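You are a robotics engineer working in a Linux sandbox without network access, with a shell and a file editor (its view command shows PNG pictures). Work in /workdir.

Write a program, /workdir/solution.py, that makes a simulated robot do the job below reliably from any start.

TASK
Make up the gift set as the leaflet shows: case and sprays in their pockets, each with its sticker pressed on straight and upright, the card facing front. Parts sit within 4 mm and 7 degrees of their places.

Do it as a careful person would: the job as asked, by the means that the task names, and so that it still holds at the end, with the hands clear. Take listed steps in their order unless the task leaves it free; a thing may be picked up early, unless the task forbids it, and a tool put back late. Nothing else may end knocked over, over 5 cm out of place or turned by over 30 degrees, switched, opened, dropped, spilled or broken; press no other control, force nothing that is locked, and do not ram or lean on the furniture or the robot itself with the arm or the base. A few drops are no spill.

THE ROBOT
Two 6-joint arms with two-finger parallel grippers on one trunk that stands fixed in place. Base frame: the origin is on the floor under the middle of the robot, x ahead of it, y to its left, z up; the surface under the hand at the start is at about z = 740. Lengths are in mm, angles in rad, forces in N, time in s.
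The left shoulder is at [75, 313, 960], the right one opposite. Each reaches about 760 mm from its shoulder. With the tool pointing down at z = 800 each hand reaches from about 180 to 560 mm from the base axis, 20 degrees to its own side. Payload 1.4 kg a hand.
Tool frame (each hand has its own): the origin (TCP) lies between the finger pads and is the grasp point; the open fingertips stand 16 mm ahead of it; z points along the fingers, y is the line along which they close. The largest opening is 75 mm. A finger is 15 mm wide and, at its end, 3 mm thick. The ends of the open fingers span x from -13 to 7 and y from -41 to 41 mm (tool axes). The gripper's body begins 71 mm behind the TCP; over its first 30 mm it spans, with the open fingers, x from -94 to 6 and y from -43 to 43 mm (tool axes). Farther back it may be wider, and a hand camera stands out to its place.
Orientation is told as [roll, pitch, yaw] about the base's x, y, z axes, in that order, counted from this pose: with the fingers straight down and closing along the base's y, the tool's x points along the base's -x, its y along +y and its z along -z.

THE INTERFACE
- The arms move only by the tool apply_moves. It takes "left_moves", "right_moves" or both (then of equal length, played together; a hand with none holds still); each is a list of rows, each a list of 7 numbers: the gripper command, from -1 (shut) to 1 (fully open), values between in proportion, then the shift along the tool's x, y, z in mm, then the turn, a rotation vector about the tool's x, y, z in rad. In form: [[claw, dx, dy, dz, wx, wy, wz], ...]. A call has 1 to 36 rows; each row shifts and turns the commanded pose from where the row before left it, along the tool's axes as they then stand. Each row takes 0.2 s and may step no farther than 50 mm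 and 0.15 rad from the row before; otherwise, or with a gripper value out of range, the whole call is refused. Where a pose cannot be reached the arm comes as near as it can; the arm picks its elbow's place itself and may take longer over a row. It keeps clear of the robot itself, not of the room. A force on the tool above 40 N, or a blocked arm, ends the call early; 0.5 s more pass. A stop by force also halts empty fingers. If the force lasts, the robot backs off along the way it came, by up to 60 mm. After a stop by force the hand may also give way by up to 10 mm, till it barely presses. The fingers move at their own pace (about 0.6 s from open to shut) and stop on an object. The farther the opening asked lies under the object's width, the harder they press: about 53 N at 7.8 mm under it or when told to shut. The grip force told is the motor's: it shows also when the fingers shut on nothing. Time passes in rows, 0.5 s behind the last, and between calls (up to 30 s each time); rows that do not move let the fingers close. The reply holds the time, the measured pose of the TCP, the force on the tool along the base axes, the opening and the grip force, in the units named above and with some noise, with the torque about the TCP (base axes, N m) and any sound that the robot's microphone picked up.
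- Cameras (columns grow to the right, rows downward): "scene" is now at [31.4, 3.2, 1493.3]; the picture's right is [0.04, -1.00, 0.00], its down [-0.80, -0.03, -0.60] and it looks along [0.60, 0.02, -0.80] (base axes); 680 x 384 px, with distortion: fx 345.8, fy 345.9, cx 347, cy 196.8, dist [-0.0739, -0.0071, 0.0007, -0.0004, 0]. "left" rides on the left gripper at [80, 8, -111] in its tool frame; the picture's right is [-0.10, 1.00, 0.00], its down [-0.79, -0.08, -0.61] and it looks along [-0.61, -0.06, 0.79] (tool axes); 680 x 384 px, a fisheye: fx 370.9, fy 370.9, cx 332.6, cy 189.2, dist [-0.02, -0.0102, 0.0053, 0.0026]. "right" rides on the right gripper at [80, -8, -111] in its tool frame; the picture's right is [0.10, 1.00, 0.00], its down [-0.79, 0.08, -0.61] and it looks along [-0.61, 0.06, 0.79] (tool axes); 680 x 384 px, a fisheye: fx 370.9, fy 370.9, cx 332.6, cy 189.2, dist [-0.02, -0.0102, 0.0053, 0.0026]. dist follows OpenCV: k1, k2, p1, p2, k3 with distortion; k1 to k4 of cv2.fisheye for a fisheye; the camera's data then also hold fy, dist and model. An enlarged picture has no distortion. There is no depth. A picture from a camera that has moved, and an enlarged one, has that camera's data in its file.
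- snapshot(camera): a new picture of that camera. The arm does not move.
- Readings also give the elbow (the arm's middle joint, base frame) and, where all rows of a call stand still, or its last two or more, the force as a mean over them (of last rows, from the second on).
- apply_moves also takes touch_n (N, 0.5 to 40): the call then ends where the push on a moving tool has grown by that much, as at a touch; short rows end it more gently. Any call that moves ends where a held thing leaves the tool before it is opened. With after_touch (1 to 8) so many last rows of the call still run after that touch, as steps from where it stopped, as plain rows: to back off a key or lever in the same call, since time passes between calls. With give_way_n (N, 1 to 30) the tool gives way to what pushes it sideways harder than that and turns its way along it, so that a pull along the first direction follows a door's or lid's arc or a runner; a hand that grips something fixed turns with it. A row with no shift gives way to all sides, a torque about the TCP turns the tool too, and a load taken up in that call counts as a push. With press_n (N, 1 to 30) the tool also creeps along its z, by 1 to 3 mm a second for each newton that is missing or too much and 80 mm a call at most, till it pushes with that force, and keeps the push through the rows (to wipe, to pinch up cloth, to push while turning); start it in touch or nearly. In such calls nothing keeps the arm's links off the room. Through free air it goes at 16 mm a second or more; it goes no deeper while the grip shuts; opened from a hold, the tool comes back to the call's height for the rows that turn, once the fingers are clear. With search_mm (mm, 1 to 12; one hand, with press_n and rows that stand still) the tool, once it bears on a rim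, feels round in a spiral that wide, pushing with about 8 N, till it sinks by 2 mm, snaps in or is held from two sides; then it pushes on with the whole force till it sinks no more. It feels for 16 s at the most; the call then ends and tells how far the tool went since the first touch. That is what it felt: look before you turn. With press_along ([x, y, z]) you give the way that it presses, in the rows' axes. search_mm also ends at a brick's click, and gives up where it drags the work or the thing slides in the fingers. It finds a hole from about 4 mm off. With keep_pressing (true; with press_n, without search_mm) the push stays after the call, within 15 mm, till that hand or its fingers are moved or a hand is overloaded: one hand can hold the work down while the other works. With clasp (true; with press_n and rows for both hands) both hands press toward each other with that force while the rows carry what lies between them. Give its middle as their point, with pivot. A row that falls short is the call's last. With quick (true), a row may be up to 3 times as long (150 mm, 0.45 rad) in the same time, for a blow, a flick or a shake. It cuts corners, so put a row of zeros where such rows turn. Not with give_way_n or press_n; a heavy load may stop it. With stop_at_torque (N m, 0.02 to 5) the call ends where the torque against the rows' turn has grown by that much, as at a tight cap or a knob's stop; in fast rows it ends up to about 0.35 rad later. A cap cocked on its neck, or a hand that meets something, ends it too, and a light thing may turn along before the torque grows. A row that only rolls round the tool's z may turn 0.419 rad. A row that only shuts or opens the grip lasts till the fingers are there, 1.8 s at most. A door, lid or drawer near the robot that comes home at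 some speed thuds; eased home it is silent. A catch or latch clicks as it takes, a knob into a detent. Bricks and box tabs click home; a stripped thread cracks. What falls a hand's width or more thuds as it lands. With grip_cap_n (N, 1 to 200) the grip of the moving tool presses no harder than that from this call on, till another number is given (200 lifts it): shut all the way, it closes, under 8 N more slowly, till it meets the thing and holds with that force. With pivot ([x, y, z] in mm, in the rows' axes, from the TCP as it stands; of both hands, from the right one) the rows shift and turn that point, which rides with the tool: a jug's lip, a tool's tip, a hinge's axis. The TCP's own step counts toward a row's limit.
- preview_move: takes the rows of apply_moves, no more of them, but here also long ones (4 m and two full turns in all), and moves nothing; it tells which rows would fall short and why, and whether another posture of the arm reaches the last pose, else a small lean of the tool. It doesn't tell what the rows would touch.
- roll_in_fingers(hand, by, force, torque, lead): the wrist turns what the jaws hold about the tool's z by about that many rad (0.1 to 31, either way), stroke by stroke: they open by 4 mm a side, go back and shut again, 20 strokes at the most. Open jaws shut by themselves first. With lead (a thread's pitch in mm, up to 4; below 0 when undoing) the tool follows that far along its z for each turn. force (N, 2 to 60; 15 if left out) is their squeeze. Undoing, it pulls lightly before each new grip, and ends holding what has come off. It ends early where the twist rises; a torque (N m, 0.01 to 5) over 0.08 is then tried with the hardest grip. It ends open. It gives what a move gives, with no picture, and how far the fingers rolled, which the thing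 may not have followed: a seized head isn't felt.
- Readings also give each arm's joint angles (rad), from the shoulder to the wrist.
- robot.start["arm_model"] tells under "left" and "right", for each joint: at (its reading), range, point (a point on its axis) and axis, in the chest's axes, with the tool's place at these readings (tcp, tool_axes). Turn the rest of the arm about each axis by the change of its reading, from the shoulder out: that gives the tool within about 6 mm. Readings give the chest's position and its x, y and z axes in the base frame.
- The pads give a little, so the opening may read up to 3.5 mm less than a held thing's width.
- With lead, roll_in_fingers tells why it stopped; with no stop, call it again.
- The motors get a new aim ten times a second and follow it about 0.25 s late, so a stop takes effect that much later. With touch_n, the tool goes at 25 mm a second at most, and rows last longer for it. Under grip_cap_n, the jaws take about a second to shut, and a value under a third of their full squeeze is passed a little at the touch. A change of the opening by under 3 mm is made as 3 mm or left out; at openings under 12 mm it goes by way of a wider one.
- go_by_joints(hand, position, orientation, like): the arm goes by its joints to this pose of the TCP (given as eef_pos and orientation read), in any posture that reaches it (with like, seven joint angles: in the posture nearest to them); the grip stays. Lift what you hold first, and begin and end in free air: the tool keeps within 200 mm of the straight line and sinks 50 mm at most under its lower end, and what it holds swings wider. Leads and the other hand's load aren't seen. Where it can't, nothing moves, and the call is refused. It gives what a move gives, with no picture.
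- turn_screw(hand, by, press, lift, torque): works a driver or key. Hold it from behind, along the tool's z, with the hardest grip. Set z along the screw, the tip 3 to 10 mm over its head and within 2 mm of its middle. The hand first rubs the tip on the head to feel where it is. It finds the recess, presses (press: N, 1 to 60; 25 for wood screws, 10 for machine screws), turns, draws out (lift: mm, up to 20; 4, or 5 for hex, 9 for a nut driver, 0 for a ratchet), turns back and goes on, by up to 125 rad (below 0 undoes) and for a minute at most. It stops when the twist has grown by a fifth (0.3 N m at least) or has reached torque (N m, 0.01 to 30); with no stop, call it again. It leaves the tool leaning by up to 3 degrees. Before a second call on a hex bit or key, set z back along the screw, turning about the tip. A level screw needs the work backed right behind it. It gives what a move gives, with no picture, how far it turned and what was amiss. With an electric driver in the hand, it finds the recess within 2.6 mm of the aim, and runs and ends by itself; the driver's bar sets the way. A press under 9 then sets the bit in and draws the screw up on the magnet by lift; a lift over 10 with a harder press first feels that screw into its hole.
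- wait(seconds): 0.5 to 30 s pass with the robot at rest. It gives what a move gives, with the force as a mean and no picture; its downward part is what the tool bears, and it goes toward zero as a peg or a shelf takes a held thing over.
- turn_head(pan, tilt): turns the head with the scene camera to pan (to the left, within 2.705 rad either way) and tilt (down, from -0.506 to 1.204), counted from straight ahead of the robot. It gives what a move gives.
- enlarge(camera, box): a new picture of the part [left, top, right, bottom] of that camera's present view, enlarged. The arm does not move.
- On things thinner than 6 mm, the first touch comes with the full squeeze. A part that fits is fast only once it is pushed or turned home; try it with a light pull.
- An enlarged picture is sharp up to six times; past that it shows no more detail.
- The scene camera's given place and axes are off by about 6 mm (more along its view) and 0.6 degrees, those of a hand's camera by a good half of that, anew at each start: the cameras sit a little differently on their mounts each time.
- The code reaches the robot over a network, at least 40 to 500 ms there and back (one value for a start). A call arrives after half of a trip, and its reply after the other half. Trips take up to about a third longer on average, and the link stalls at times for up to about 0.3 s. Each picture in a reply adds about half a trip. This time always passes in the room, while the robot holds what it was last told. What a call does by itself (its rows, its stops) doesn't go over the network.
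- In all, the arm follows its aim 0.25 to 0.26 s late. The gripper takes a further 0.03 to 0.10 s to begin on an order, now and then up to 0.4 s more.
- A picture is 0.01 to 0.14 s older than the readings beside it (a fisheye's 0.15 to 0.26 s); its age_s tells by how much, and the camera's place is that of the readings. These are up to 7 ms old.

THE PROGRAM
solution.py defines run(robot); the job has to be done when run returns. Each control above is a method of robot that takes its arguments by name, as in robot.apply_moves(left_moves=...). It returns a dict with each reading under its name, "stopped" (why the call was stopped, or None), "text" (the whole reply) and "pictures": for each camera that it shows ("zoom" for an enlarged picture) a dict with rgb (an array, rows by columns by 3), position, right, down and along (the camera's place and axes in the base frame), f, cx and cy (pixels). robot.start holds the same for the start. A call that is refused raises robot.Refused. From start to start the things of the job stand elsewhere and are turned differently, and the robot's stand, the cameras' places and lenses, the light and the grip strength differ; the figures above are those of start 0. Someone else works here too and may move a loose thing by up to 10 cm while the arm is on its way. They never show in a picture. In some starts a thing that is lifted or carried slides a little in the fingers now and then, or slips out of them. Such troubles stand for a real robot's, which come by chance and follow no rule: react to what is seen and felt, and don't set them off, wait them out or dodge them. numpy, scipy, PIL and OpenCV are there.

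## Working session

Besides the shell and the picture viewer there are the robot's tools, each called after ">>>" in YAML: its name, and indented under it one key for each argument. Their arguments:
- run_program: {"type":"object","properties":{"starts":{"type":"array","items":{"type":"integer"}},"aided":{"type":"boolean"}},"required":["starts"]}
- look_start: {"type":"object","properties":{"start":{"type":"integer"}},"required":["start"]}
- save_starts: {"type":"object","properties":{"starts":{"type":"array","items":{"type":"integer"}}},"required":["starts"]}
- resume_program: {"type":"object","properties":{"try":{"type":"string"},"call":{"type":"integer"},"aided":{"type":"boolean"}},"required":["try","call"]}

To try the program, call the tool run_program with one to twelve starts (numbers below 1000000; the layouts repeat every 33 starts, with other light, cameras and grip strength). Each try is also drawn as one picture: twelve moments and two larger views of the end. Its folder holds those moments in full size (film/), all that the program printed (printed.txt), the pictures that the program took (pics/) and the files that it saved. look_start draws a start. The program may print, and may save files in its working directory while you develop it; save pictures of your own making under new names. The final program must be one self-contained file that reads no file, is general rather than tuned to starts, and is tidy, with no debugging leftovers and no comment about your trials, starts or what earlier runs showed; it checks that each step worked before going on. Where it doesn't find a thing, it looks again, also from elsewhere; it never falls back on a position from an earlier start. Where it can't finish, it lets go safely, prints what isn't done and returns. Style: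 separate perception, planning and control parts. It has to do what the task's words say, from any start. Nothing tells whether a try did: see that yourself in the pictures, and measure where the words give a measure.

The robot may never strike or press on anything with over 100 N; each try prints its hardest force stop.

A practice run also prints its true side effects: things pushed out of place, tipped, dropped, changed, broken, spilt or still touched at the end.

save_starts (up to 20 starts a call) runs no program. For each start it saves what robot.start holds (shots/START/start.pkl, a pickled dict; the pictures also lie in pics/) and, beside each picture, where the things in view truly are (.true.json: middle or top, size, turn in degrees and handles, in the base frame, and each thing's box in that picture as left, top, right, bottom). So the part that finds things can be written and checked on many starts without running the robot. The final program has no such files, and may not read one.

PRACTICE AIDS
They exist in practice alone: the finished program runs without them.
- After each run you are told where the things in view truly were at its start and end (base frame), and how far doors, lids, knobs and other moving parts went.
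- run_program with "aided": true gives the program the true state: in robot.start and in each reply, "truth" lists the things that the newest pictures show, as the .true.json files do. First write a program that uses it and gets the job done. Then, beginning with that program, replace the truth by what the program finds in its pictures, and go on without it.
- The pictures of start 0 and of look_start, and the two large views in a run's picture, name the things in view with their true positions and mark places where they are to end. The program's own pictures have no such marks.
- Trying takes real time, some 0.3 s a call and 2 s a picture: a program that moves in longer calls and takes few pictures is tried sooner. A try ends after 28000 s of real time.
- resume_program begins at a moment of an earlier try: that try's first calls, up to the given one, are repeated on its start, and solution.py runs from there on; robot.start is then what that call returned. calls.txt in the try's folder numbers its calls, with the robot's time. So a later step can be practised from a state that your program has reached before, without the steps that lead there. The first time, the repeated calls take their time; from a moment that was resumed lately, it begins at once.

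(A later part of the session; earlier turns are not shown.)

```bash
cd /workdir; cat src/35_things.py src/40_cameras.py src/45_scene.py
```

```text
# ---------------------------------------------------------------------------
# Perception: how the things look (colours are balanced on the box's white top)
# ---------------------------------------------------------------------------

def redness(colours):
    return np.log((colours[..., 0] + 10) / (colours[..., 1] + 10))


def blueness(colours):
    return np.log((colours[..., 2] + 10) / (colours[..., 1] + 10))


def coolness(colours):
    return blueness(colours) - redness(colours)


def brightness(colours):
    return np.log(colours.mean(-1) + 10)


def yellow(colours):
    return ramp(-blueness(colours), 0.4, 0.6) * ramp(redness(colours), 0.4, 0.33) * ramp(redness(colours), -0.05, 0.05)


def pink(colours):
    return ramp(redness(colours), 0.06, 0.36) * ramp(blueness(colours), -0.08, 0.0)


def blue(colours):
    return ramp(coolness(colours), 0.2, 0.5) * ramp(redness(colours), -0.06, -0.12)


def green(colours):
    return ramp(-redness(colours), 0.15, 0.35) * ramp(-blueness(colours), 0.0, 0.1)


def orange(colours):
    return ramp(redness(colours), 0.25, 0.37) * ramp(-blueness(colours), 0.3, 0.5)


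def navy(colours):
    return ramp(blueness(colours), 0.11, 0.2) * ramp(redness(colours), -0.1, -0.05) * ramp(redness(colours), 0.2, 0.1)


def edge_of(colour, step=0.3):
    """A test for edges with more of a colour inside than outside."""
    return lambda inside, outside: ramp(colour(inside) - colour(outside), step / 4, step)


def box_rim(inside, outside):
    return (ramp(inside[..., 2] / (outside[..., 2] + 5), 1.25, 1.6) * ramp(coolness(inside), -0.5, -0.35)
            * (0.55 + 0.45 * ramp(coolness(inside) - coolness(outside), 0.05, 0.2)))


def box_slot(inside, outside):
    return 0.5 * ramp(outside[..., 2] / (inside[..., 2] + 5), 1.0, 1.15) * ramp(coolness(inside), -0.45, -0.3)


def clear_plastic(inside, outside):
    lighter = ramp(brightness(inside) - brightness(outside), 0.02, 0.15)
    cooler = ramp(coolness(inside) - coolness(outside), 0.005, 0.045) * ramp(coolness(inside), 0.0, 0.03)
    return np.maximum(lighter, 0.8 * cooler)


def tinted_plastic(colour):
    return lambda inside, outside: np.maximum(edge_of(colour, 0.12)(inside, outside), 0.7 * clear_plastic(inside, outside))


def slab(length, width, radius, layers):
    """Corners of a rounded body; each layer is a height and how far it is drawn in."""
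    return np.vstack([at_height(rounded_rectangle(length - 2 * inset, width - 2 * inset, radius - inset), z)
                      for z, inset in layers])


def along_x(points):
    return points[:, [2, 0, 1]]


def rod(diameter, begin, end):
    return along_x(slab(diameter, diameter, diameter / 2, [(begin, 0), (end, 0)]))


def spray_pieces(colour):
    body = np.vstack([slab(33.8, 33.8, 8.6, [(-50.2, 1.3), (-49.8, 0.4), (-49, 0), (8.1, 0)]), slab(22.8, 22.8, 11.4, [(15.9, 0)])])
    cap = slab(21, 21, 10.5, [(28.8, 0), (49.7, 0), (51, 1.3)])
    return [Piece(along_x(body), clear_plastic, True), Piece(rod(24.1, 15, 28.8), edge_of(colour), True),
            Piece(along_x(cap), tinted_plastic(colour), True)]


def darker_than_white(inside, outside):
    return ramp(brightness(outside) - brightness(inside), 0.1, 0.4) * ramp(blueness(inside), -0.05, 0.05)


BOX_PIECES = [Piece(at_height(rounded_rectangle(154, 232), 0), box_rim),
              Piece(at_height(rounded_rectangle(4, 163) + [62.5, 0], -1), box_slot)]
CASE_PIECES = [Piece(slab(112.2, 56, 8.2, [(-11.7, 2.2), (-9.5, 0), (10.4, 0), (11.7, 1.2)]), edge_of(yellow))]
CARD_PIECES = [Piece(cuboid((-0.5, -CARD_WIDTH / 2, 0), (0.5, CARD_WIDTH / 2, CARD_HEIGHT)), edge_of(yellow))]


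def sticker_pieces(length, width, test):
    """The printed field inside a sticker's white border."""
    return [Piece(at_height(rounded_rectangle(length - 2.4, width - 2.4, 3), 0), test)]


Part = namedtuple("Part", "name colour pieces size balance pocket depth extras")
Part.__doc__ = """A part with its size, the x of its centre of weight, the y and depth of its pocket
and the corners of what sticks out of it. Its frame has the origin in its middle and x along it."""

Sticker = namedtuple("Sticker", "name colour pieces size part middle")
Sticker.__doc__ = """A sticker, the part it goes on and the x of its middle there."""

KEY_RING = [((14, -33, -3), (38, -10, 3))]
CASE = Part("yellow case", yellow, CASE_PIECES, (112.0, 56.0, 22.0), 0.0, 0.0, 9.0, [])
BLUE_SPRAY = Part("blue spray", blue, spray_pieces(blue), (102.0, 34.0, 34.0), -15.0, -82.0, 12.0, KEY_RING)
PINK_SPRAY = Part("pink spray", pink, spray_pieces(pink), (102.0, 34.0, 34.0), -15.0, 82.0, 12.0, KEY_RING)
PARTS = [CASE, BLUE_SPRAY, PINK_SPRAY]
STICKERS = [Sticker("green sticker", green, sticker_pieces(46, 24, edge_of(green)), (46.0, 24.0), PINK_SPRAY, -21.0),
            Sticker("navy sticker", navy, sticker_pieces(72, 42, darker_than_white), (72.0, 42.0), CASE, 0.0),
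            Sticker("orange sticker", orange, sticker_pieces(46, 24, edge_of(orange)), (46.0, 24.0), BLUE_SPRAY, -21.0)]


def part_blocks(part):
    """The room that a part takes, as pairs of opposite corners."""
    half = np.array(part.size) / 2
    return [(-half, half), *part.extras]
# ---------------------------------------------------------------------------
# Perception: the cameras
# ---------------------------------------------------------------------------

def picture_pose(picture):
    axes = np.column_stack([picture["right"], picture["down"], picture["along"]])
    return make_pose(picture["position"], Rotation.from_matrix(axes).as_matrix())


class Lens:
    """Tells which part of a camera's picture to enlarge."""

    def __init__(self, picture):
        self.size = np.array(np.shape(picture["rgb"])[1::-1])
        self.focal = np.array([picture["f"], picture.get("fy", picture["f"])])
        self.centre = np.array([picture["cx"], picture["cy"]])
        self.bend = picture.get("dist", [0, 0])[:2]
        self.fisheye = picture.get("model") == "fisheye"

    def pixels(self, slopes):
        slope = norm(slopes, axis=-1, keepdims=True) + 1e-9
        radius = np.arctan(slope) if self.fisheye else np.minimum(slope, 1.4)
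        radius = radius * (1 + self.bend[0] * radius ** 2 + self.bend[1] * radius ** 4)
        return slopes / slope * radius * self.focal + self.centre

    def window(self, camera, points, margin):
        """A box whose enlargement shows the points with a margin (mm) around them."""
        local = transform(inverse(camera), points)
        depth = np.maximum(local[:, 2:], 30.0)
        low = np.clip(((local[:, :2] - margin) / depth).min(0), -1.15, 1.0)
        high = np.clip(((local[:, :2] + margin) / depth).max(0), low + 0.12, 1.15)
        if self.fisheye:
            middle, half = (low + high) / 2, (high - low).max() / 2
            middle[1] = np.clip(middle[1], -0.45, 0.45)
            half = np.array([half, min(half, 0.52 - abs(middle[1]))])
            low, high = middle - half, middle + half
        low, high = self.pixels(np.array([low, high]))
        low = np.clip(low, 0, self.size - 20)
        return [int(value) for value in (*low, *np.clip(high, low + 12, self.size))]


def darker_inside(inside, outside):
    return ramp(outside.sum(-1) / (inside.sum(-1) + 10), 1.15, 1.5)


class Camera:
    """What all cameras share: a colour balance, taken from the white top of the box."""

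    WHITE_SPOTS = np.array([[x, y, 0] for x in range(-64, 56, 4) for y in (-107, -47, 47, 107)], float)
    gains = None

    def balance(self, view, box):
        pixels = view.project(transform(box, self.WHITE_SPOTS))
        if self.gains is None and view.shows(pixels).sum() > 20:
            white = np.median(view.colours(pixels[view.shows(pixels)]), 0)
            self.gains = white.mean() / white


class HandCamera(Camera):
    """The camera on a hand. Its pictures are placed by the hand's calibrated pose."""

    def __init__(self, robot, arm):
        self.robot, self.arm = robot, arm
        picture = robot.start["pictures"][arm.side]
        self.lens = Lens(picture)
        self.given_mount = self.mount = inverse(arm.read_pose) @ picture_pose(picture)

    @property
    def pose(self):
        return self.arm.pose @ self.mount

    def look(self, points, margin=15.0):
        """A picture of these points, taken with the arm at rest."""
        for _ in range(3):
            before = self.arm.read_pose[:3, 3]
            box = self.lens.window(self.pose, points, margin)
            picture = self.robot.enlarge(camera=self.arm.side, box=box)["pictures"]["zoom"]
            self.arm.note_pose(picture_pose(picture) @ inverse(self.given_mount))
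            if norm(self.arm.read_pose[:3, 3] - before) < 1.0:
                break
        view = View(picture, self.pose, self.gains)
        for body in gripper_bodies(self.arm.gap):
            view.hide(transform(self.arm.pose, body))
        return view

    def find_mount(self):
        """Finds how the camera sits on the hand, from the outline of the open fingers."""
        fingers = [finger_sections(self.arm.gap, side) for side in (-1, 1)]
        view = self.look(transform(self.arm.pose, np.vstack([finger[0] for finger in fingers])), 35.0)
        view.pose, view.hidden = self.mount, []
        view.hide(cuboid((-90, -90, -35), (12, 90, -35)))
        pieces = [Piece(np.vstack(part), darker_inside, True) for finger in fingers for part in (finger[:3], finger[2:4])]
        freedom = [np.concatenate([axis * 4.0, [0, 0, 0]]) for axis in (X, Y, Z)]
        freedom += [turn_about(axis * 0.004, view.eye, np.zeros(3)) for axis in (X, Y, Z)]
        fit = fit_outline([view], pieces, np.eye(4), freedom, 1.0)
        if fit.support > 0.5:
            self.mount = inverse(fit.pose) @ self.mount
        return fit.support > 0.5

    def fit_landmark(self, view, pieces, pose, floor=-np.inf):
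        """Corrects the arm's calibration by a thing whose pose is known. Returns whether it could."""
        arm, origin = self.arm, pose[:3, 3]
        freedom = np.linalg.cholesky(arm.calibration.doubt(arm.joints, origin)).T * 1.3
        fit = fit_outline([view], pieces, pose, freedom, floor=floor)
        if fit.support < 0.6 or fit.seen < 0.2:
            return False
        arm.calibration.correct(arm.joints, origin, -difference(fit.pose, pose), fit.covariance)
        view.pose = self.pose
        return True


class HeadCamera(Camera):
    """The camera on the head."""

    def __init__(self, robot):
        self.robot = robot
        self.lens = Lens(robot.start["pictures"]["scene"])
        self.pose = picture_pose(robot.start["pictures"]["scene"])

    def turn(self, pan, tilt):
        self.robot.turn_head(pan=pan, tilt=tilt)
        self.robot.wait(seconds=0.5)
        self.pose = picture_pose(self.robot.snapshot(camera="scene")["pictures"]["scene"])

    def look(self, points, margin=15.0):
        reply = self.robot.enlarge(camera="scene", box=self.lens.window(self.pose, points, margin))
        return View(reply["pictures"]["zoom"], self.pose, self.gains)


# ---------------------------------------------------------------------------
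# Perception: finding the things
# ---------------------------------------------------------------------------

WORK_LOW, WORK_HIGH = np.array([240.0, -560.0]), np.array([710.0, 620.0])
WORK_AREA = cuboid((330, -480, MAT_Z), (690, 520, MAT_Z))
MAP_STEP = 2.0


def freedom_of(shift, turn, axes=np.eye(3)):
    """Standard deviations along three axes (mm) and about them (degrees), as twists."""
    return np.diag([*shift, *rad(turn)]) @ np.kron(np.eye(2), axes.T)


def best_match(view, feature, z, inner, outer, yaws):
    """Seen from above at height z: where a feature stands out most in a rectangle against
    a frame around it. Returns that pose and by how much it stands out."""
    grid = np.stack(np.meshgrid(*map(np.arange, WORK_LOW, WORK_HIGH, [MAP_STEP] * 2), [z], indexing="ij"), -1)[:, :, 0]
    pixels = view.project(grid)
    seen = view.shows(pixels)
    values = feature(view.colours(pixels))
    values = np.where(seen, values, np.median(values[seen]) if seen.any() else 0).astype(np.float32)
    span = np.arange(-int(norm(outer) / 2 / MAP_STEP), int(norm(outer) / 2 / MAP_STEP) + 1) * MAP_STEP
    offsets = np.stack(np.meshgrid(span, span, indexing="ij"), -1)
    best = (np.eye(4), -np.inf)
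    for yaw in rad(yaws):
        local = 2 * np.abs(offsets @ rotation(Z * yaw)[:2, :2])
        inside = np.all(local <= inner, -1)
        frame = np.all(local <= outer, -1) & np.any(local > (np.array(inner) + outer) / 2, -1)
        scores = cv2.filter2D(values, -1, (inside / inside.sum() - frame / frame.sum()).astype(np.float32))
        place = np.unravel_index(np.argmax(scores), scores.shape)
        if scores[place] > best[1]:
            best = (flat_pose(grid[place], yaw), float(scores[place]))
    return best


def trusted(fit, least_support=0.55):
    return fit.support >= least_support and fit.seen >= 0.25


class Scene:
    """Where the things are, as last seen."""

    def __init__(self, head):
        self.head = head
        self.box = None
        self.card = None
        self.places = {}

    def pocket(self, part):
        """The pose of a part that sits in its pocket."""
        return self.box @ make_pose([POCKET_X, part.pocket, part.size[2] / 2 - part.depth])

    def slot(self):
        """The pose of the card in its slot."""
        return self.box @ make_pose([SLOT_X, 0, -SLOT_DEPTH])

    def is_seated(self, part):
        if part.name not in self.places:
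            return False
        twist = difference(self.places[part.name], self.pocket(part))
        return bool(np.all(np.abs(twist) < [3.0, 2.5, 3.0, rad(7), rad(3), rad(3)]))

    def covers(self, middle, size, point, margin=0.0):
        """Whether a rectangle, given in the box's frame, lies under a point."""
        return bool(np.all(np.abs(transform(inverse(self.box), point)[:2] - middle) < np.array(size) / 2 + margin))

    def ground(self, point):
        """The height of what lies under a point."""
        if self.covers((0, 0), BOX_SIZE, point):
            return BOX_Z
        return MAT_Z if self.covers(MAT_MIDDLE, MAT_SIZE, point) else TABLE_Z

    def box_outline(self):
        return transform(self.box, BOX_PIECES[0].corners)

    def outline(self, part, pose=None):
        return transform(self.places[part.name] if pose is None else pose, cuboid(*part_blocks(part)[0]))

    def find_box(self):
        """Finds the box with the head's camera, and sets that camera right by it."""
        wide = self.head.look(WORK_AREA, 0)
        guess, contrast = best_match(wide, lambda colours: np.log(colours[..., 2] + 10), BOX_Z,
                                     (150, 228), (210, 290), np.arange(-40, 41, 5))
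        view = self.head.look(transform(guess, BOX_PIECES[0].corners), 25)
        self.hide_card(view)
        fit = fit_outline([view], BOX_PIECES, guess, freedom_of((8, 8, 8), (0.7, 0.7, 3)))
        if contrast < 0.25 or not trusted(fit, 0.7):
            return False
        seated = [part for part in PARTS if self.is_seated(part)]
        before, self.box = self.box, flat_pose([*fit.pose[:2, 3], BOX_Z], yaw_of(fit.pose))
        for part in seated:
            self.places[part.name] = self.box @ inverse(before) @ self.places[part.name]
        view.pose = self.head.pose = self.box @ inverse(fit.pose) @ self.head.pose
        self.head.balance(view, self.box)
        return True

    def align_head(self):
        """Sets the head's camera right by the box, which is taken to be where it was."""
        view = self.head.look(self.box_outline(), 25)
        self.hide_card(view)
        for part in PARTS:
            if part.name in self.places:
                view.hide(self.outline(part))
        fit = fit_outline([view], BOX_PIECES, self.box, freedom_of((2, 2, 0.3), (0.05, 0.05, 0.7)))
        if trusted(fit, 0.7):
            self.head.pose = self.box @ inverse(fit.pose) @ self.head.pose
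        return trusted(fit, 0.7)

    def sight_box(self, camera, view, *in_the_way):
        """Sets a hand's calibration right by the box in one of its pictures."""
        hidden = list(view.hidden)
        for body in [*in_the_way, *(self.outline(part) for part in PARTS if part.name in self.places)]:
            view.hide(body)
        found = camera.fit_landmark(view, BOX_PIECES, self.box)
        if found:
            camera.balance(view, self.box)
        view.hidden = hidden
        return found

    def hide_card(self, view):
        if self.card is not None:
            view.hide(transform(self.card, cuboid((-10, -CARD_WIDTH / 2, 0), (10, CARD_WIDTH / 2, CARD_HEIGHT))))

    def over_box(self, pose):
        return self.covers((0, 0), BOX_SIZE, pose[:3, 3], 25)

    def hide_nearer(self, view, point):
        """Marks the parts that lie between the camera and a point as being in the way."""
        for part in PARTS:
            if part.name in self.places:
                if norm(self.places[part.name][:2, 3] - view.eye[:2]) < norm(point[:2] - view.eye[:2]) - 25:
                    view.hide(self.outline(part))

    def fit_part(self, part, views, pose, shift=5.0, turn=5.0):
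        """Fits a lying part. On the box it may lie at any height and askew."""
        if self.over_box(pose):
            return fit_outline(views, part.pieces, pose, freedom_of((shift, shift, 4), (2, 4, turn)), floor=BOX_Z + 1)
        return fit_outline(views, part.pieces, pose, freedom_of((shift, shift, 2), (1, 1.5, turn)))

    def confirm_seated(self, part):
        """Looks with the head's camera whether a part sits in its pocket, and where exactly."""
        view = self.head.look(self.outline(part, self.pocket(part)), 20)
        fit = fit_outline([view], part.pieces, self.pocket(part), freedom_of((2, 1.5, 0.3), (0.5, 0.3, 1.5)), floor=BOX_Z + 1)
        return self.accept(part, fit) and self.is_seated(part)

    def orient_case(self, view):
        """Tells the case's ends apart in a view of its right side. The dark seam under its lid is
        broken by the latch in the middle of that side, and by two hinges on the other."""
        def seam(places):
            wall = np.stack(np.meshgrid(places, [-CASE.size[1] / 2], np.arange(-1, 9, 0.25), indexing="ij"), -1)[:, 0]
            shades = brightness(view.colours(view.project(transform(self.places[CASE.name], wall))))
            return np.median((np.minimum(shades[:, :-12], shades[:, 12:]) - shades[:, 6:-6]).max(1))

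        if seam([-4, -2, 0, 2, 4]) > 0.12 + 1.5 * seam([-32, -28, -24, 24, 28, 32]):
            self.places[CASE.name] = self.places[CASE.name] @ flat_pose([0, 0, 0], np.pi)

    def guess_part(self, part, view):
        """Poses to try for a part, from its colour in a picture."""
        lift, z = part.size[2] / 2, MAT_Z
        for _ in range(2):
            if part is CASE:
                pose, contrast = best_match(view, yellow, z + lift, (108, 52), (140, 84), np.arange(-90, 90, 10))
            else:
                pose, contrast = best_match(view, part.colour, z + lift, (16, 16), (56, 56), [0])
            z = self.ground(pose[:3, 3])
        if contrast < 0.3:
            return []
        if part is CASE:
            return [pose]
        return [flat_pose(pose[:3, 3], yaw) @ make_pose([-23, 0, 0]) for yaw in rad(np.arange(0, 360, 24))]

    def search_part(self, part, camera, area=WORK_AREA):
        """Searches an area for a part. Returns whether it was found."""
        self.places.pop(part.name, None)
        wide = camera.look(area, 0)
        guesses = self.guess_part(part, wide)
        if not guesses:
            return False
        view = camera.look(np.vstack([self.outline(part, guess) for guess in guesses]), 15)
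        fit = max((self.fit_part(part, [view], guess, 5.0, 10.0) for guess in guesses), key=lambda fit: fit.support)
        return self.accept(part, self.fit_part(part, [view], self.levelled(part, fit.pose), 3.0, 3.0))

    def levelled(self, part, pose):
        """The pose of a part that lies flat at this place, unless it is on the box."""
        if self.over_box(pose):
            return pose
        middle = transform(pose, [part.balance, 0, 0])
        return flat_pose([*pose[:2, 3], self.ground(middle) + part.size[2] / 2], yaw_of(pose))

    def accept(self, part, fit):
        if trusted(fit):
            self.places[part.name] = fit.pose
        return trusted(fit)

    def search_sticker(self, sticker, camera, area=WORK_AREA):
        """Searches an area for a sticker on the peel block. Returns whether it was found."""
        inner = np.array(sticker.size) - 4
        guess, contrast = best_match(camera.look(area, 0), sticker.colour, LINER_Z, inner, inner + 24, [-15, 0, 15])
        if contrast < 0.2:
            return False
        view = camera.look(transform(guess, sticker.pieces[0].corners), 25)
        return self.accept(sticker, fit_outline([view], sticker.pieces, guess, freedom_of((4, 4, 0.3), (0.2, 0.2, 8)), 1.0))

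    def sticker_place(self, sticker):
        """The pose of a sticker that is on its part."""
        part = self.places[sticker.part.name]
        return upright(part) @ make_pose([sticker.middle, 0, sticker.part.size[2] / 2])

    def fit_laid_sticker(self, sticker, views):
        """By how much a sticker on its part is off its place, or None if it is not seen there."""
        place = self.sticker_place(sticker)
        for spread in (1.0, 3.0):
            fit = fit_outline(views, sticker.pieces, place, freedom_of((3 * spread, 3 * spread, 0.5), (0.5, 1, 4 * spread)), 1.0)
            if trusted(fit, 0.5):
                return difference(fit.pose, place) * [1, 1, 0, 0, 0, 1]
        return None

    def fit_standing_card(self, view, pose, freedom):
        view.hide(transform(upright(pose), cuboid((-14, -95, -4), (14, 95, 20))))
        return fit_outline([view], CARD_PIECES, pose, freedom)

    def search_card(self, camera, area=WORK_AREA):
        """Searches an area for the card in its stand. Returns whether it was found."""
        wide = camera.look(area + [0, 0, 50], 0)
        for part in PARTS:
            if part.name in self.places:
                wide.hide(self.outline(part))
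        guess, contrast = best_match(wide, yellow, BAR_FLOOR_Z + CARD_HEIGHT - 6, (8, 150), (36, 190), np.arange(-20, 21, 4))
        if contrast < 0.2:
            return False
        guess[2, 3] = BAR_FLOOR_Z
        view = camera.look(transform(guess, CARD_PIECES[0].corners), 20)
        fit = self.fit_standing_card(view, guess, freedom_of((6, 6, 0.3), (0.2, 3, 2)))
        if trusted(fit):
            self.card = fit.pose
        return trusted(fit)

    def refit_card(self, view, pose):
        """The standing card's pose as a hand's camera sees it."""
        fit = self.fit_standing_card(view, pose, freedom_of((4, 4, 3), (1, 1.5, 1.5)))
        return fit.pose if trusted(fit) else pose

    def card_foot(self, view):
        """How far behind the slot of its stand the card's lower edge is, or 0 if its yellow border does not show."""
        steps = np.arange(-6, 26, 0.25)
        top = np.stack(np.meshgrid(steps, np.arange(-55, 56, 5), [BAR_TOP_Z - BAR_FLOOR_Z], indexing="ij"), -1)[:, :, 0]
        border = yellow(view.colours(view.project(transform(upright(self.card), top)))) > 0.5
        shown = border.sum(0) >= 12
        return float(np.median(steps[border.argmax(0)][shown])) if shown.mean() > 0.6 else 0.0

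    def card_is_in_stand(self, view):
        return self.card_foot(view) < 1 and trusted(self.fit_standing_card(view, self.card, freedom_of((1, 2, 0.5), (1, 5, 1))))

    def card_is_in_slot(self, view):
        fit = fit_outline([view], CARD_PIECES, self.slot(), freedom_of((1, 1, 4), (1.5, 3, 0.5)), floor=BOX_Z + 1)
        off = difference(fit.pose, self.slot())
        return trusted(fit, 0.8) and off[2] < 3.5 and bool(np.all(np.abs(off) < [4, 4, 6, *rad([3, 7, 3])]))
```

```bash
cd /workdir; cat src/50_arm.py src/60_plan.py
```

```text
# ---------------------------------------------------------------------------
# Control: kinematics, what the readings miss, and moving an arm
# ---------------------------------------------------------------------------

class Trouble(Exception):
    """A step did not work."""


class Chain:
    """The kinematics of one arm."""

    USED = [0, 1, 3, 4, 5, 6]
    POSTURES = [[0.0, 0.7, 1.7, 0.7, 1.57, 0.0], [0.4, 1.0, 1.5, 0.0, 1.57, 1.5], [0.4, 1.0, 1.5, 0.0, 1.57, -1.5]]
    LEAST_ELBOW = 0.35

    def __init__(self, model, chest):
        self.home = np.array(model["at"])[self.USED]
        self.low, self.high = np.array(model["range"])[self.USED].T
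        self.low[2] = max(self.low[2], self.LEAST_ELBOW)
        self.points = np.array(model["point"])[self.USED] + chest
        self.axes = np.array([unit(axis) for axis in np.array(model["axis"])[self.USED]])
        axes = Rotation.from_matrix(np.array(model["tool_axes"]).T).as_matrix()
        self.tool = make_pose(np.array(model["tcp"]) + chest, axes)

    def frames(self, joints):
        """The tool's pose, and a point and the direction of each joint's axis."""
        turned, shift = np.eye(3), np.zeros(3)
        points, axes = np.empty((6, 3)), np.empty((6, 3))
        for i, angle in enumerate(joints - self.home):
            points[i], axes[i] = turned @ self.points[i] + shift, turned @ self.axes[i]
            turned = turned @ rotation(self.axes[i] * angle)
            shift = points[i] - turned @ self.points[i]
        return make_pose(shift, turned) @ self.tool, points, axes

    def pose(self, joints):
        return self.frames(joints)[0]

    def jacobian(self, joints, point=None):
        pose, points, axes = self.frames(joints)
        return np.vstack([np.cross(axes, (pose[:3, 3] if point is None else point) - points).T, axes.T])

    def follow(self, pose, joints, rounds=40):
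        """The joint angles for a pose, found from nearby ones, and the miss in mm."""
        weights = np.array([1, 1, 1, 200, 200, 200.0])
        for _ in range(rounds):
            now, points, axes = self.frames(joints)
            turn = cv2.Rodrigues(pose[:3, :3] @ now[:3, :3].T)[0].ravel()
            miss = np.concatenate([pose[:3, 3] - now[:3, 3], turn]) * weights
            if norm(miss) < 0.03:
                break
            jacobian = np.vstack([np.cross(axes, now[:3, 3] - points).T, axes.T]) * weights[:, None]
            step = np.linalg.solve(jacobian.T @ jacobian + 25 * np.eye(6), jacobian.T @ miss)
            joints = np.clip(joints + step * min(1, 0.4 / np.abs(step).max()), self.low, self.high)
        return joints, norm(miss)

    def solve(self, pose):
        """The joint angles for a pose, or None if it is out of reach."""
        for posture in self.POSTURES:
            joints, miss = self.follow(pose, np.array(posture), 25)
            if miss < 0.5:
                return joints
        return None

    def leeway(self, joints):
        return min((joints - self.low).min(), (self.high - joints).min())

    def loads(self, joints):
        """The torque of the arm's own weight on each joint, less its usual value (N m)."""
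        pose, points, axes = self.frames(joints)
        places = np.vstack([points[2:], transform(pose, [-35, 0, -85])])
        masses = np.array([1.3, 0.65, 0.4, 0.4, 0.7])
        torques = [axes[i] @ np.cross(masses[max(i - 1, 0):] @ (places[max(i - 1, 0):] - points[i]), -Z)
                   for i in range(6)]
        return np.array(torques) * 0.00981 - [0, 9.0, 5.8, 0.8, 0, 0]


class Calibration:
    """A Kalman filter for how the true arm differs from its readings: by an offset, a play
    and a sag in each joint, a rest that changes as the joint moves, and a shift of the whole."""

    OFFSET, PLAY, SAG, REST, SHIFT = slice(0, 6), slice(6, 12), slice(12, 18), slice(18, 24), slice(24, 27)
    USUAL_PLAY = np.array([3.6, 1.0, 1.0, 1.3, 2.3, 2.3]) * 1e-3
    REST_SPREAD = np.array([2.5, 2.0, 2.5, 4.0, 4.0, 4.0]) * 1e-3

    def __init__(self, chain):
        self.chain = chain
        self.state = np.zeros(27)
        self.state[self.PLAY] = self.USUAL_PLAY
        self.state[self.SAG] = np.array([0, 0.7, 0.7, 7, 7, 0]) * 1e-3
        spread = np.concatenate([np.array([13, 13, 13, 38, 38, 38, 0.5, 0.4, 0.4, 0.6, 0.5, 0.8, 0.1, 0.7, 1.5, 4, 8, 0.1]) * 1e-3,
                                 self.REST_SPREAD, [13.0, 7.0, 1.0]])
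        self.covariance = np.diag(spread ** 2)
        self.flank = np.zeros(6)

    def moved(self, change):
        self.flank = np.clip(self.flank + change / np.maximum(self.state[self.PLAY], 1e-3), -1, 1)
        kept = np.ones(27)
        kept[self.REST] = np.exp(-np.maximum(np.abs(change) - 0.001, 0) / 0.4)
        self.state *= kept
        self.covariance *= np.outer(kept, kept)
        self.covariance[self.REST, self.REST] += np.diag((1 - kept[self.REST] ** 2) * self.REST_SPREAD ** 2)

    def effects(self, joints, flank):
        """The matrix that turns the state into joint errors."""
        return np.hstack([np.eye(6), -np.diag(flank), np.diag(self.chain.loads(joints)), np.eye(6), np.zeros((6, 3))])

    def true_joints(self, joints):
        return joints + self.effects(joints, self.flank) @ self.state

    def pose(self, joints):
        return shifted(self.chain.pose(self.true_joints(joints)), self.state[self.SHIFT])

    def reach(self, pose):
        """The readings at which the tool has about this pose, or None if it is out of reach."""
        goal = self.chain.solve(shifted(pose, -self.state[self.SHIFT]))
        return None if goal is None else goal - self.effects(goal, np.zeros(6)) @ self.state

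    def joints_for(self, pose, joints):
        """The readings at which the tool truly has the pose, coming from the given ones."""
        now = self.true_joints(joints)
        pose = shifted(pose, -self.state[self.SHIFT])
        goal, miss = self.chain.follow(pose, now)
        if miss > 3:
            goal = self.chain.solve(pose)
        if goal is None:
            raise Trouble("a pose is out of reach")
        flank = np.where(np.abs(goal - now) > 0.0015, np.sign(goal - now), self.flank)
        return goal - self.effects(goal, flank) @ self.state

    def sensitivity(self, joints, point):
        """How the state moves the hand, as a twist about the point."""
        point = point - self.state[self.SHIFT]
        matrix = self.chain.jacobian(self.true_joints(joints), point) @ self.effects(joints, self.flank)
        matrix[:3, self.SHIFT] = np.eye(3)
        return matrix

    def doubt(self, joints, point):
        """The covariance of the hand's pose, as a twist about the point."""
        matrix = self.sensitivity(joints, point)
        return matrix @ self.covariance @ matrix.T + np.diag([0.2] * 3 + [0.002] * 3) ** 2

    def correct(self, joints, point, twist, covariance):
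        """Takes in a fit that began from `doubt` and found the hand off by this twist."""
        doubt = self.doubt(joints, point)
        gain = self.covariance @ self.sensitivity(joints, point).T @ np.linalg.inv(doubt)
        self.state += gain @ twist
        self.covariance -= gain @ (doubt - covariance) @ gain.T


class Arm:
    """Moves one arm to true poses, allowing for the friction in its joints."""

    FRICTION = np.array([6.0, 15.5, 10.0, 9.0, 9.0, 8.0]) * 1e-3
    DROOP = np.array([0.0, -1.5, -1.5, 0.0, 0.0, 0.0]) * 1e-3
    STIFFNESS = np.array([85.0, 85.0, 85.0, 10.0, 10.0, 10.0])

    def __init__(self, robot, side):
        self.robot, self.side = robot, side
        self.sign = 1 if side == "left" else -1
        self.chain = Chain(robot.start["arm_model"][side], np.array(robot.start["chest position"]))
        self.calibration = Calibration(self.chain)
        self.joints = None
        self.note(robot.start)
        self.command, self.adrift = self.read_pose, True
        self.claw = 1.0

    @property
    def pose(self):
        return self.calibration.pose(self.joints)

    def note(self, reply):
        """Takes the readings out of a reply."""
        axes = Rotation.from_euler("xyz", reply[self.side + "_orientation"]).as_matrix() @ TOOL_DOWN
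        angles = np.array(reply[self.side + "_joint angles"])[Chain.USED]
        self.note_pose(make_pose(reply[self.side + "_eef_pos"], axes), angles)
        self.gap = reply[self.side + "_finger_gap"]
        self.squeeze = reply[self.side + "_finger_force"]
        self.force = np.array(reply[self.side + "_ft_force"])

    def note_pose(self, pose, near=None):
        joints = self.chain.follow(pose, self.joints if near is None else near, 4)[0]
        if self.joints is not None:
            self.calibration.moved(joints - self.joints)
        self.read_pose, self.joints = pose, joints

    def go_by_joints(self, joints):
        """Goes to these joint angles by the robot's own means, after which its command is known exactly."""
        pose = self.chain.pose(joints)
        position = pose[:3, 3].round(1)
        angles = Rotation.from_matrix(pose[:3, :3] @ TOOL_DOWN).as_euler("xyz").round(3)
        try:
            self.note(self.robot.go_by_joints(hand=self.side, position=position.tolist(), orientation=angles.tolist(),
                                              like=np.insert(joints, 2, 0).round(3).tolist()))
        except self.robot.Refused:
            return
        self.command = make_pose(position, Rotation.from_euler("xyz", angles).as_matrix() @ TOOL_DOWN)
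        self.adrift = False

    def rows_to(self, pose):
        """Rows that take the command to a pose, rounded as the robot rounds them."""
        begin, rows = self.command, []
        twist = difference(pose, begin)
        count = 1 + int(max(norm(twist[:3]) / 45, norm(twist[3:]) / 0.14))
        for done in range(1, count + 1):
            step = inverse(self.command) @ displaced(begin, twist * done / count)
            shift, turn = step[:3, 3].round(1), rotation_vector(step[:3, :3]).round(3)
            rows.append([self.claw, *shift.tolist(), *turn.tolist()])
            self.command = self.command @ make_pose(shift, rotation(turn))
        return rows

    def send(self, commands, **options):
        """Plays commanded poses, one a row."""
        rows = [row for pose in commands for row in self.rows_to(pose)]
        for first in range(0, len(rows), 36):
            reply = self.robot.apply_moves(**{self.side + "_moves": rows[first:first + 36]}, **options)
            self.note(reply)
            if reply["stopped"] or "out of reach" in reply["text"]:
                self.command, self.adrift = self.read_pose, True
                raise Trouble(f"the {self.side} arm was stopped: {reply['stopped'] or 'it cannot go there'}")

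    def play(self, path, extra=0.0):
        """Follows joint angles, each joint's aim leading it by what its friction takes."""
        way, commands = np.zeros(6), []
        for before, joints, more in zip([self.joints, *path], path, np.broadcast_to(extra, np.shape(path))):
            way = np.clip(way + (joints - before) / 0.002, -1, 1)
            aim = joints + way * self.FRICTION + self.DROOP + more
            commands.append(self.chain.pose(np.clip(aim, self.chain.low, self.chain.high)))
        self.send(commands)

    def paces(self, start, goal, speed):
        """The shares of the way to a goal, row by row, with a gentle start and end; speed in mm a row."""
        twist = difference(self.chain.pose(goal), self.chain.pose(start))
        length = max(norm(twist[:3]), 120 * norm(twist[3:]), 100 * np.abs(goal - start).max())
        count = 1 + int(1.2 * length / speed)
        shares = np.arange(1, count + 1) / count
        return 0.5 * shares + 0.25 * (1 - np.cos(np.pi * shares))

    def swing(self, pose, speed=25.0):
        """Goes to a pose by the joints, through free air."""
        if self.adrift:
            self.go_by_joints(self.joints)
        goal = self.calibration.joints_for(pose, self.joints)
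        self.play([self.joints + (goal - self.joints) * share for share in self.paces(self.joints, goal, speed)])

    def straight_path(self, stops, speed):
        """Joint angles, row by row, along straight lines through some poses."""
        path = [self.joints]
        for stop in stops:
            start, begin = path[-1], self.chain.pose(path[-1])
            goal = self.calibration.joints_for(stop, start)
            twist = difference(self.chain.pose(goal), begin)
            path += [self.chain.follow(displaced(begin, twist * share), start + (goal - start) * share, 6)[0]
                     for share in self.paces(start, goal, speed)]
        return path[1:]

    def move(self, pose, speed=12.0, extra=0.0, by_way_of=()):
        """Goes to a pose in straight lines. Returns by how much each joint fell short."""
        path = self.straight_path([*by_way_of, pose], speed)
        self.play(path, extra)
        return path[-1] - self.joints

    def lead_for(self, force, joints, point):
        """How far the aim of each joint has to lead it for the hand to exert a force at a point."""
        return self.chain.jacobian(joints, point)[:3].T @ force / 1000 / self.STIFFNESS

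    def push(self, pose, force, by_way_of=()):
        """Goes to a pose at which the fingertips touch something, and exerts a force (N) on it."""
        path = self.straight_path([*by_way_of, pose], 6.0)
        lead = self.lead_for(force, path[-1], transform(self.chain.pose(path[-1]), Z * TIP))
        shares = [0.0] * len(path) + [0.1, 0.25, 0.5, 0.75, 1.0, 1.0]
        self.play(path + path[-1:] * 6, np.outer(shares, lead))

    def miss(self, pose, tolerance, degrees=1.0):
        """The distance from a pose as a share of the tolerance (mm along x, y, z, and an angle)."""
        twist = difference(pose, self.pose)
        return max(norm(twist[:3] / tolerance), norm(twist[3:]) / rad(degrees), abs(twist[5]) / rad(0.6 * degrees))

    def settle(self, pose, tolerance=(1.0, 1.0, 1.5), tries=8):
        """Corrects the pose till it is within the tolerance. Returns whether it is."""
        extra = np.zeros(6)
        for _ in range(tries):
            if self.miss(pose, tolerance) <= 1:
                break
            extra = np.clip(extra + 0.3 * self.move(pose, 5.0, extra), -0.015, 0.015)
        return self.miss(pose, tolerance) <= 1

    def grip(self, opening, force=200.0):
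        """Sets the fingers' opening in mm, and the most they may press."""
        self.claw = float(np.clip(2 * opening / FULL_OPENING - 1, -1, 1))
        self.send([self.command] * 3, grip_cap_n=force)
# ---------------------------------------------------------------------------
# Planning: keeping clear of things
# ---------------------------------------------------------------------------

def hand_pose(position, yaw=0.0, pitch=0.0):
    """The tool pointing down, then pitched forward and turned (degrees)."""
    return make_pose(position, rotation(Z * rad(yaw)) @ rotation(-Y * rad(pitch)) @ TOOL_DOWN)


def rest_pose(arm):
    return hand_pose([250, 430 * arm.sign, 900])


def watching_pose(scene, y):
    """A pose from which the right hand's camera sees the box from the side, clear of a hand at work at that y."""
    return scene.box @ hand_pose([-45, min(y, 0) - 215, 130], 85, 45)


def fill(bodies):
    """Points all over some convex bodies."""
    points = []
    for corners in bodies:
        for first, second in combinations(corners, 2):
            points.append(np.linspace(first, second, 2 + int(norm(second - first) / 7)))
    points = np.vstack(bodies + points)
    return points[np.unique((points / [6, 3, 6]).round(), axis=0, return_index=True)[1]]


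@lru_cache(maxsize=None)
def hand_points(gap):
    return fill(hand_bodies(gap))


def part_points(part):
    return fill([cuboid(*corners) for corners in part_blocks(part)])


class Obstacles:
    """The things of a scene as blocks, but for one that is being handled."""

    def __init__(self, scene, but=None):
        self.blocks = []
        self.add(np.eye(4), (0, -900, 0), (1000, 900, TABLE_Z))
        self.add(np.eye(4), (WORK_HIGH[0], -900, 0), (1000, 900, 1100))
        middle, half = np.array(MAT_MIDDLE), np.array(MAT_SIZE) / 2
        self.add(scene.box, (*(middle - half), -50), (*(middle + half), MAT_Z - BOX_Z))
        half = np.array(BOX_SIZE) / 2
        self.add(scene.box, (*-half, -50), (*half, 0))
        for corner in half * [[1, 1], [1, -1], [-1, 1], [-1, -1]]:
            self.add(scene.box, (*(corner - 20), -50), (*(corner + 20), -7))
        for part in PARTS:
            if part is not but and part.name in scene.places:
                for low, high in part_blocks(part):
                    self.add(scene.places[part.name], low, high)
        for sticker in STICKERS:
            if sticker is not but and sticker.name in scene.places:
                near = -sticker.size[0] / 2
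                self.add(scene.places[sticker.name], (near, -40, -70), (near + 90, 40, 0))
        if scene.card is not None and but != "card":
            self.add(scene.card, (-6, -CARD_WIDTH / 2, 0), (6, CARD_WIDTH / 2, CARD_HEIGHT))
            self.add(scene.card, (-14, -92, 0), (14, 92, BAR_TOP_Z - BAR_FLOOR_Z))

    def with_hand(self, pose, gap):
        for body in hand_bodies(gap):
            self.add(pose, body.min(0), body.max(0))
        return self

    def add(self, pose, low, high):
        self.blocks.append((inverse(pose @ make_pose(np.add(low, high) / 2)), np.subtract(high, low) / 2))

    def clearance(self, points, poses):
        """The least distance from the blocks that some points have at any of the poses."""
        least = np.inf
        for pose in poses:
            for frame, half in self.blocks:
                beyond = np.abs(transform(frame @ pose, points)) - half
                least = min(least, (norm(np.maximum(beyond, 0), axis=1) + np.minimum(beyond.max(1), 0)).min())
        return least


def strain(arm, poses):
    """A cost for being stretched or near a joint's stop at the worst of some poses."""
    worst = 0.0
    for pose in poses:
        joints = arm.calibration.reach(pose)
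        if joints is None or arm.chain.leeway(joints) < 0.05:
            return np.inf
        worst = max(worst, 3 * ramp(joints[2], 1.0, 0.4) ** 2 + 2 * ramp(arm.chain.leeway(joints), 0.2, 0.05))
    return worst


def plan_route(arm, goal, obstacles, load=np.empty((0, 3))):
    """Poses through which the arm can swing to a goal, with its hand and load clear of things."""
    points = np.vstack([hand_points(5 * round(arm.gap / 5)), load])
    begin = arm.pose
    room = min(14.0, obstacles.clearance(points, [begin, goal]) - 2)
    routes = [[]]
    for rise in (20, 45, 80, 130):
        for back in (0, -rise):
            above = [shifted(pose, [back, 0, rise]) for pose in (begin, goal)]
            routes += [above[:1], above[1:], above]
    routes += [[*route, rest_pose(arm)] for route in ([], [shifted(begin, [0, 0, 45])])]
    for route in routes:
        stops = [arm.joints] + [arm.calibration.reach(pose) for pose in route + [goal]]
        if all(joints is not None for joints in stops):
            way = (np.linspace(first, second, 2 + int(np.abs(second - first).max() / 0.05))
                   for first, second in zip(stops, stops[1:]))
            if all(obstacles.clearance(points, [arm.calibration.pose(joints)]) >= room for leg in way for joints in leg):
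                return route + [goal]
    raise Trouble(f"the {arm.side} hand has no clear way")


# ---------------------------------------------------------------------------
# Planning: how to grip a part, and where to take it
# ---------------------------------------------------------------------------

Transfer = namedtuple("Transfer", "grasp opening goal")
Transfer.__doc__ = """The tool's pose in the part's frame, the fingers' opening, and the pose to put the part in."""

HOVER = make_pose([20, 0, -85])
CLOSE_BY = make_pose([10, 0, -45])


def grasps(part):
    """Ways to grip a part by its sides with the fingertips above its pocket, each with a cost."""
    for flip in (0, np.pi):
        for pitch in (-20, -10, 0, 10, 15, 20, 25, 30, 35, 40, 45):
            axes = rotation(-Y * rad(pitch)) @ rotation(Z * flip) @ TOOL_DOWN
            lowest = (np.vstack(finger_sections(0, 1)) @ axes.T)[:, 2].min()
            height = part.depth + 3.5 - part.size[2] / 2 - lowest
            yield make_pose([part.balance - 10 * axes[0, 2], 0, height], axes), abs(pitch - 10) / 25


def grasp_cost(arm, obstacles, tool, opening):
    """What it costs to come to a tool pose with the fingers open, or to leave it."""
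    way = [tool, tool @ CLOSE_BY, tool @ HOVER]
    room = obstacles.clearance(hand_points(opening), way)
    if room < 0.5:
        return np.inf
    return strain(arm, [tool, way[2], shifted(tool, [0, 0, 45])]) + 2 * ramp(room, 6, 0.5)


def resting_places(scene, part, obstacles):
    """Free places to put a part down on, nearest first, and least turned from its pocket first."""
    here = scene.places[part.name][:3, 3]
    spots = [here] + [transform(scene.box, [x, y, 0]) for x in (-10, -35, -180) for y in range(200, 341, 35)]
    spots.sort(key=lambda spot: norm(spot[:2] - here[:2]) + 100 * (scene.ground(spot) != MAT_Z))
    points = part_points(part)
    for yaw in (0, 30, -30, 60, -60, 75, -75, 90, -90):
        for spot in spots:
            pose = flat_pose([*spot[:2], scene.ground(spot) + part.size[2] / 2], yaw_of(scene.box) + rad(yaw))
            grounds = {scene.ground(corner) for corner in transform(pose, cuboid(*part_blocks(part)[0]) * 0.8)}
            if len(grounds) == 1 and BOX_Z not in grounds and obstacles.clearance(points[points[:, 2] > 0], [pose]) > 6:
                yield pose


def plan_transfer(arm, scene, part):
    """The best way to take a part to its pocket, or else to a place from which it can be gripped for that."""
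    obstacles = Obstacles(scene, part)
    narrow = part.size[1] + 12
    openings = {min(part.size[1] + 22, FULL_OPENING): 0.0, narrow: 0.7}
    pocket = scene.pocket(part)

    def pick_cost(pose, grasp):
        return min((grasp_cost(arm, obstacles, pose @ grasp, opening) + cost, opening) for opening, cost in openings.items())

    picks, fitting = [], []
    for grasp, cost in grasps(part):
        picking, opening = pick_cost(scene.places[part.name], grasp)
        placing = grasp_cost(arm, obstacles, pocket @ grasp, narrow)
        if np.isfinite(placing):
            fitting.append(grasp)
        if np.isfinite(picking):
            picks.append((cost + picking + placing, cost + picking, Transfer(grasp, opening, pocket)))
    if any(np.isfinite(pick[0]) for pick in picks):
        return min(picks, key=lambda pick: pick[0])[2]
    picks = [pick[2] for pick in sorted(picks, key=lambda pick: pick[1])[:6]]
    for place in resting_places(scene, part, obstacles) if picks else []:
        if any(pick_cost(place, grasp)[0] < 2 for grasp in fitting[:3]):
            for pick in picks:
                if grasp_cost(arm, obstacles, place @ pick.grasp, narrow) < 2:
                    return pick._replace(goal=place)
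    raise Trouble(f"the {part.name} lies where it cannot be gripped")
```

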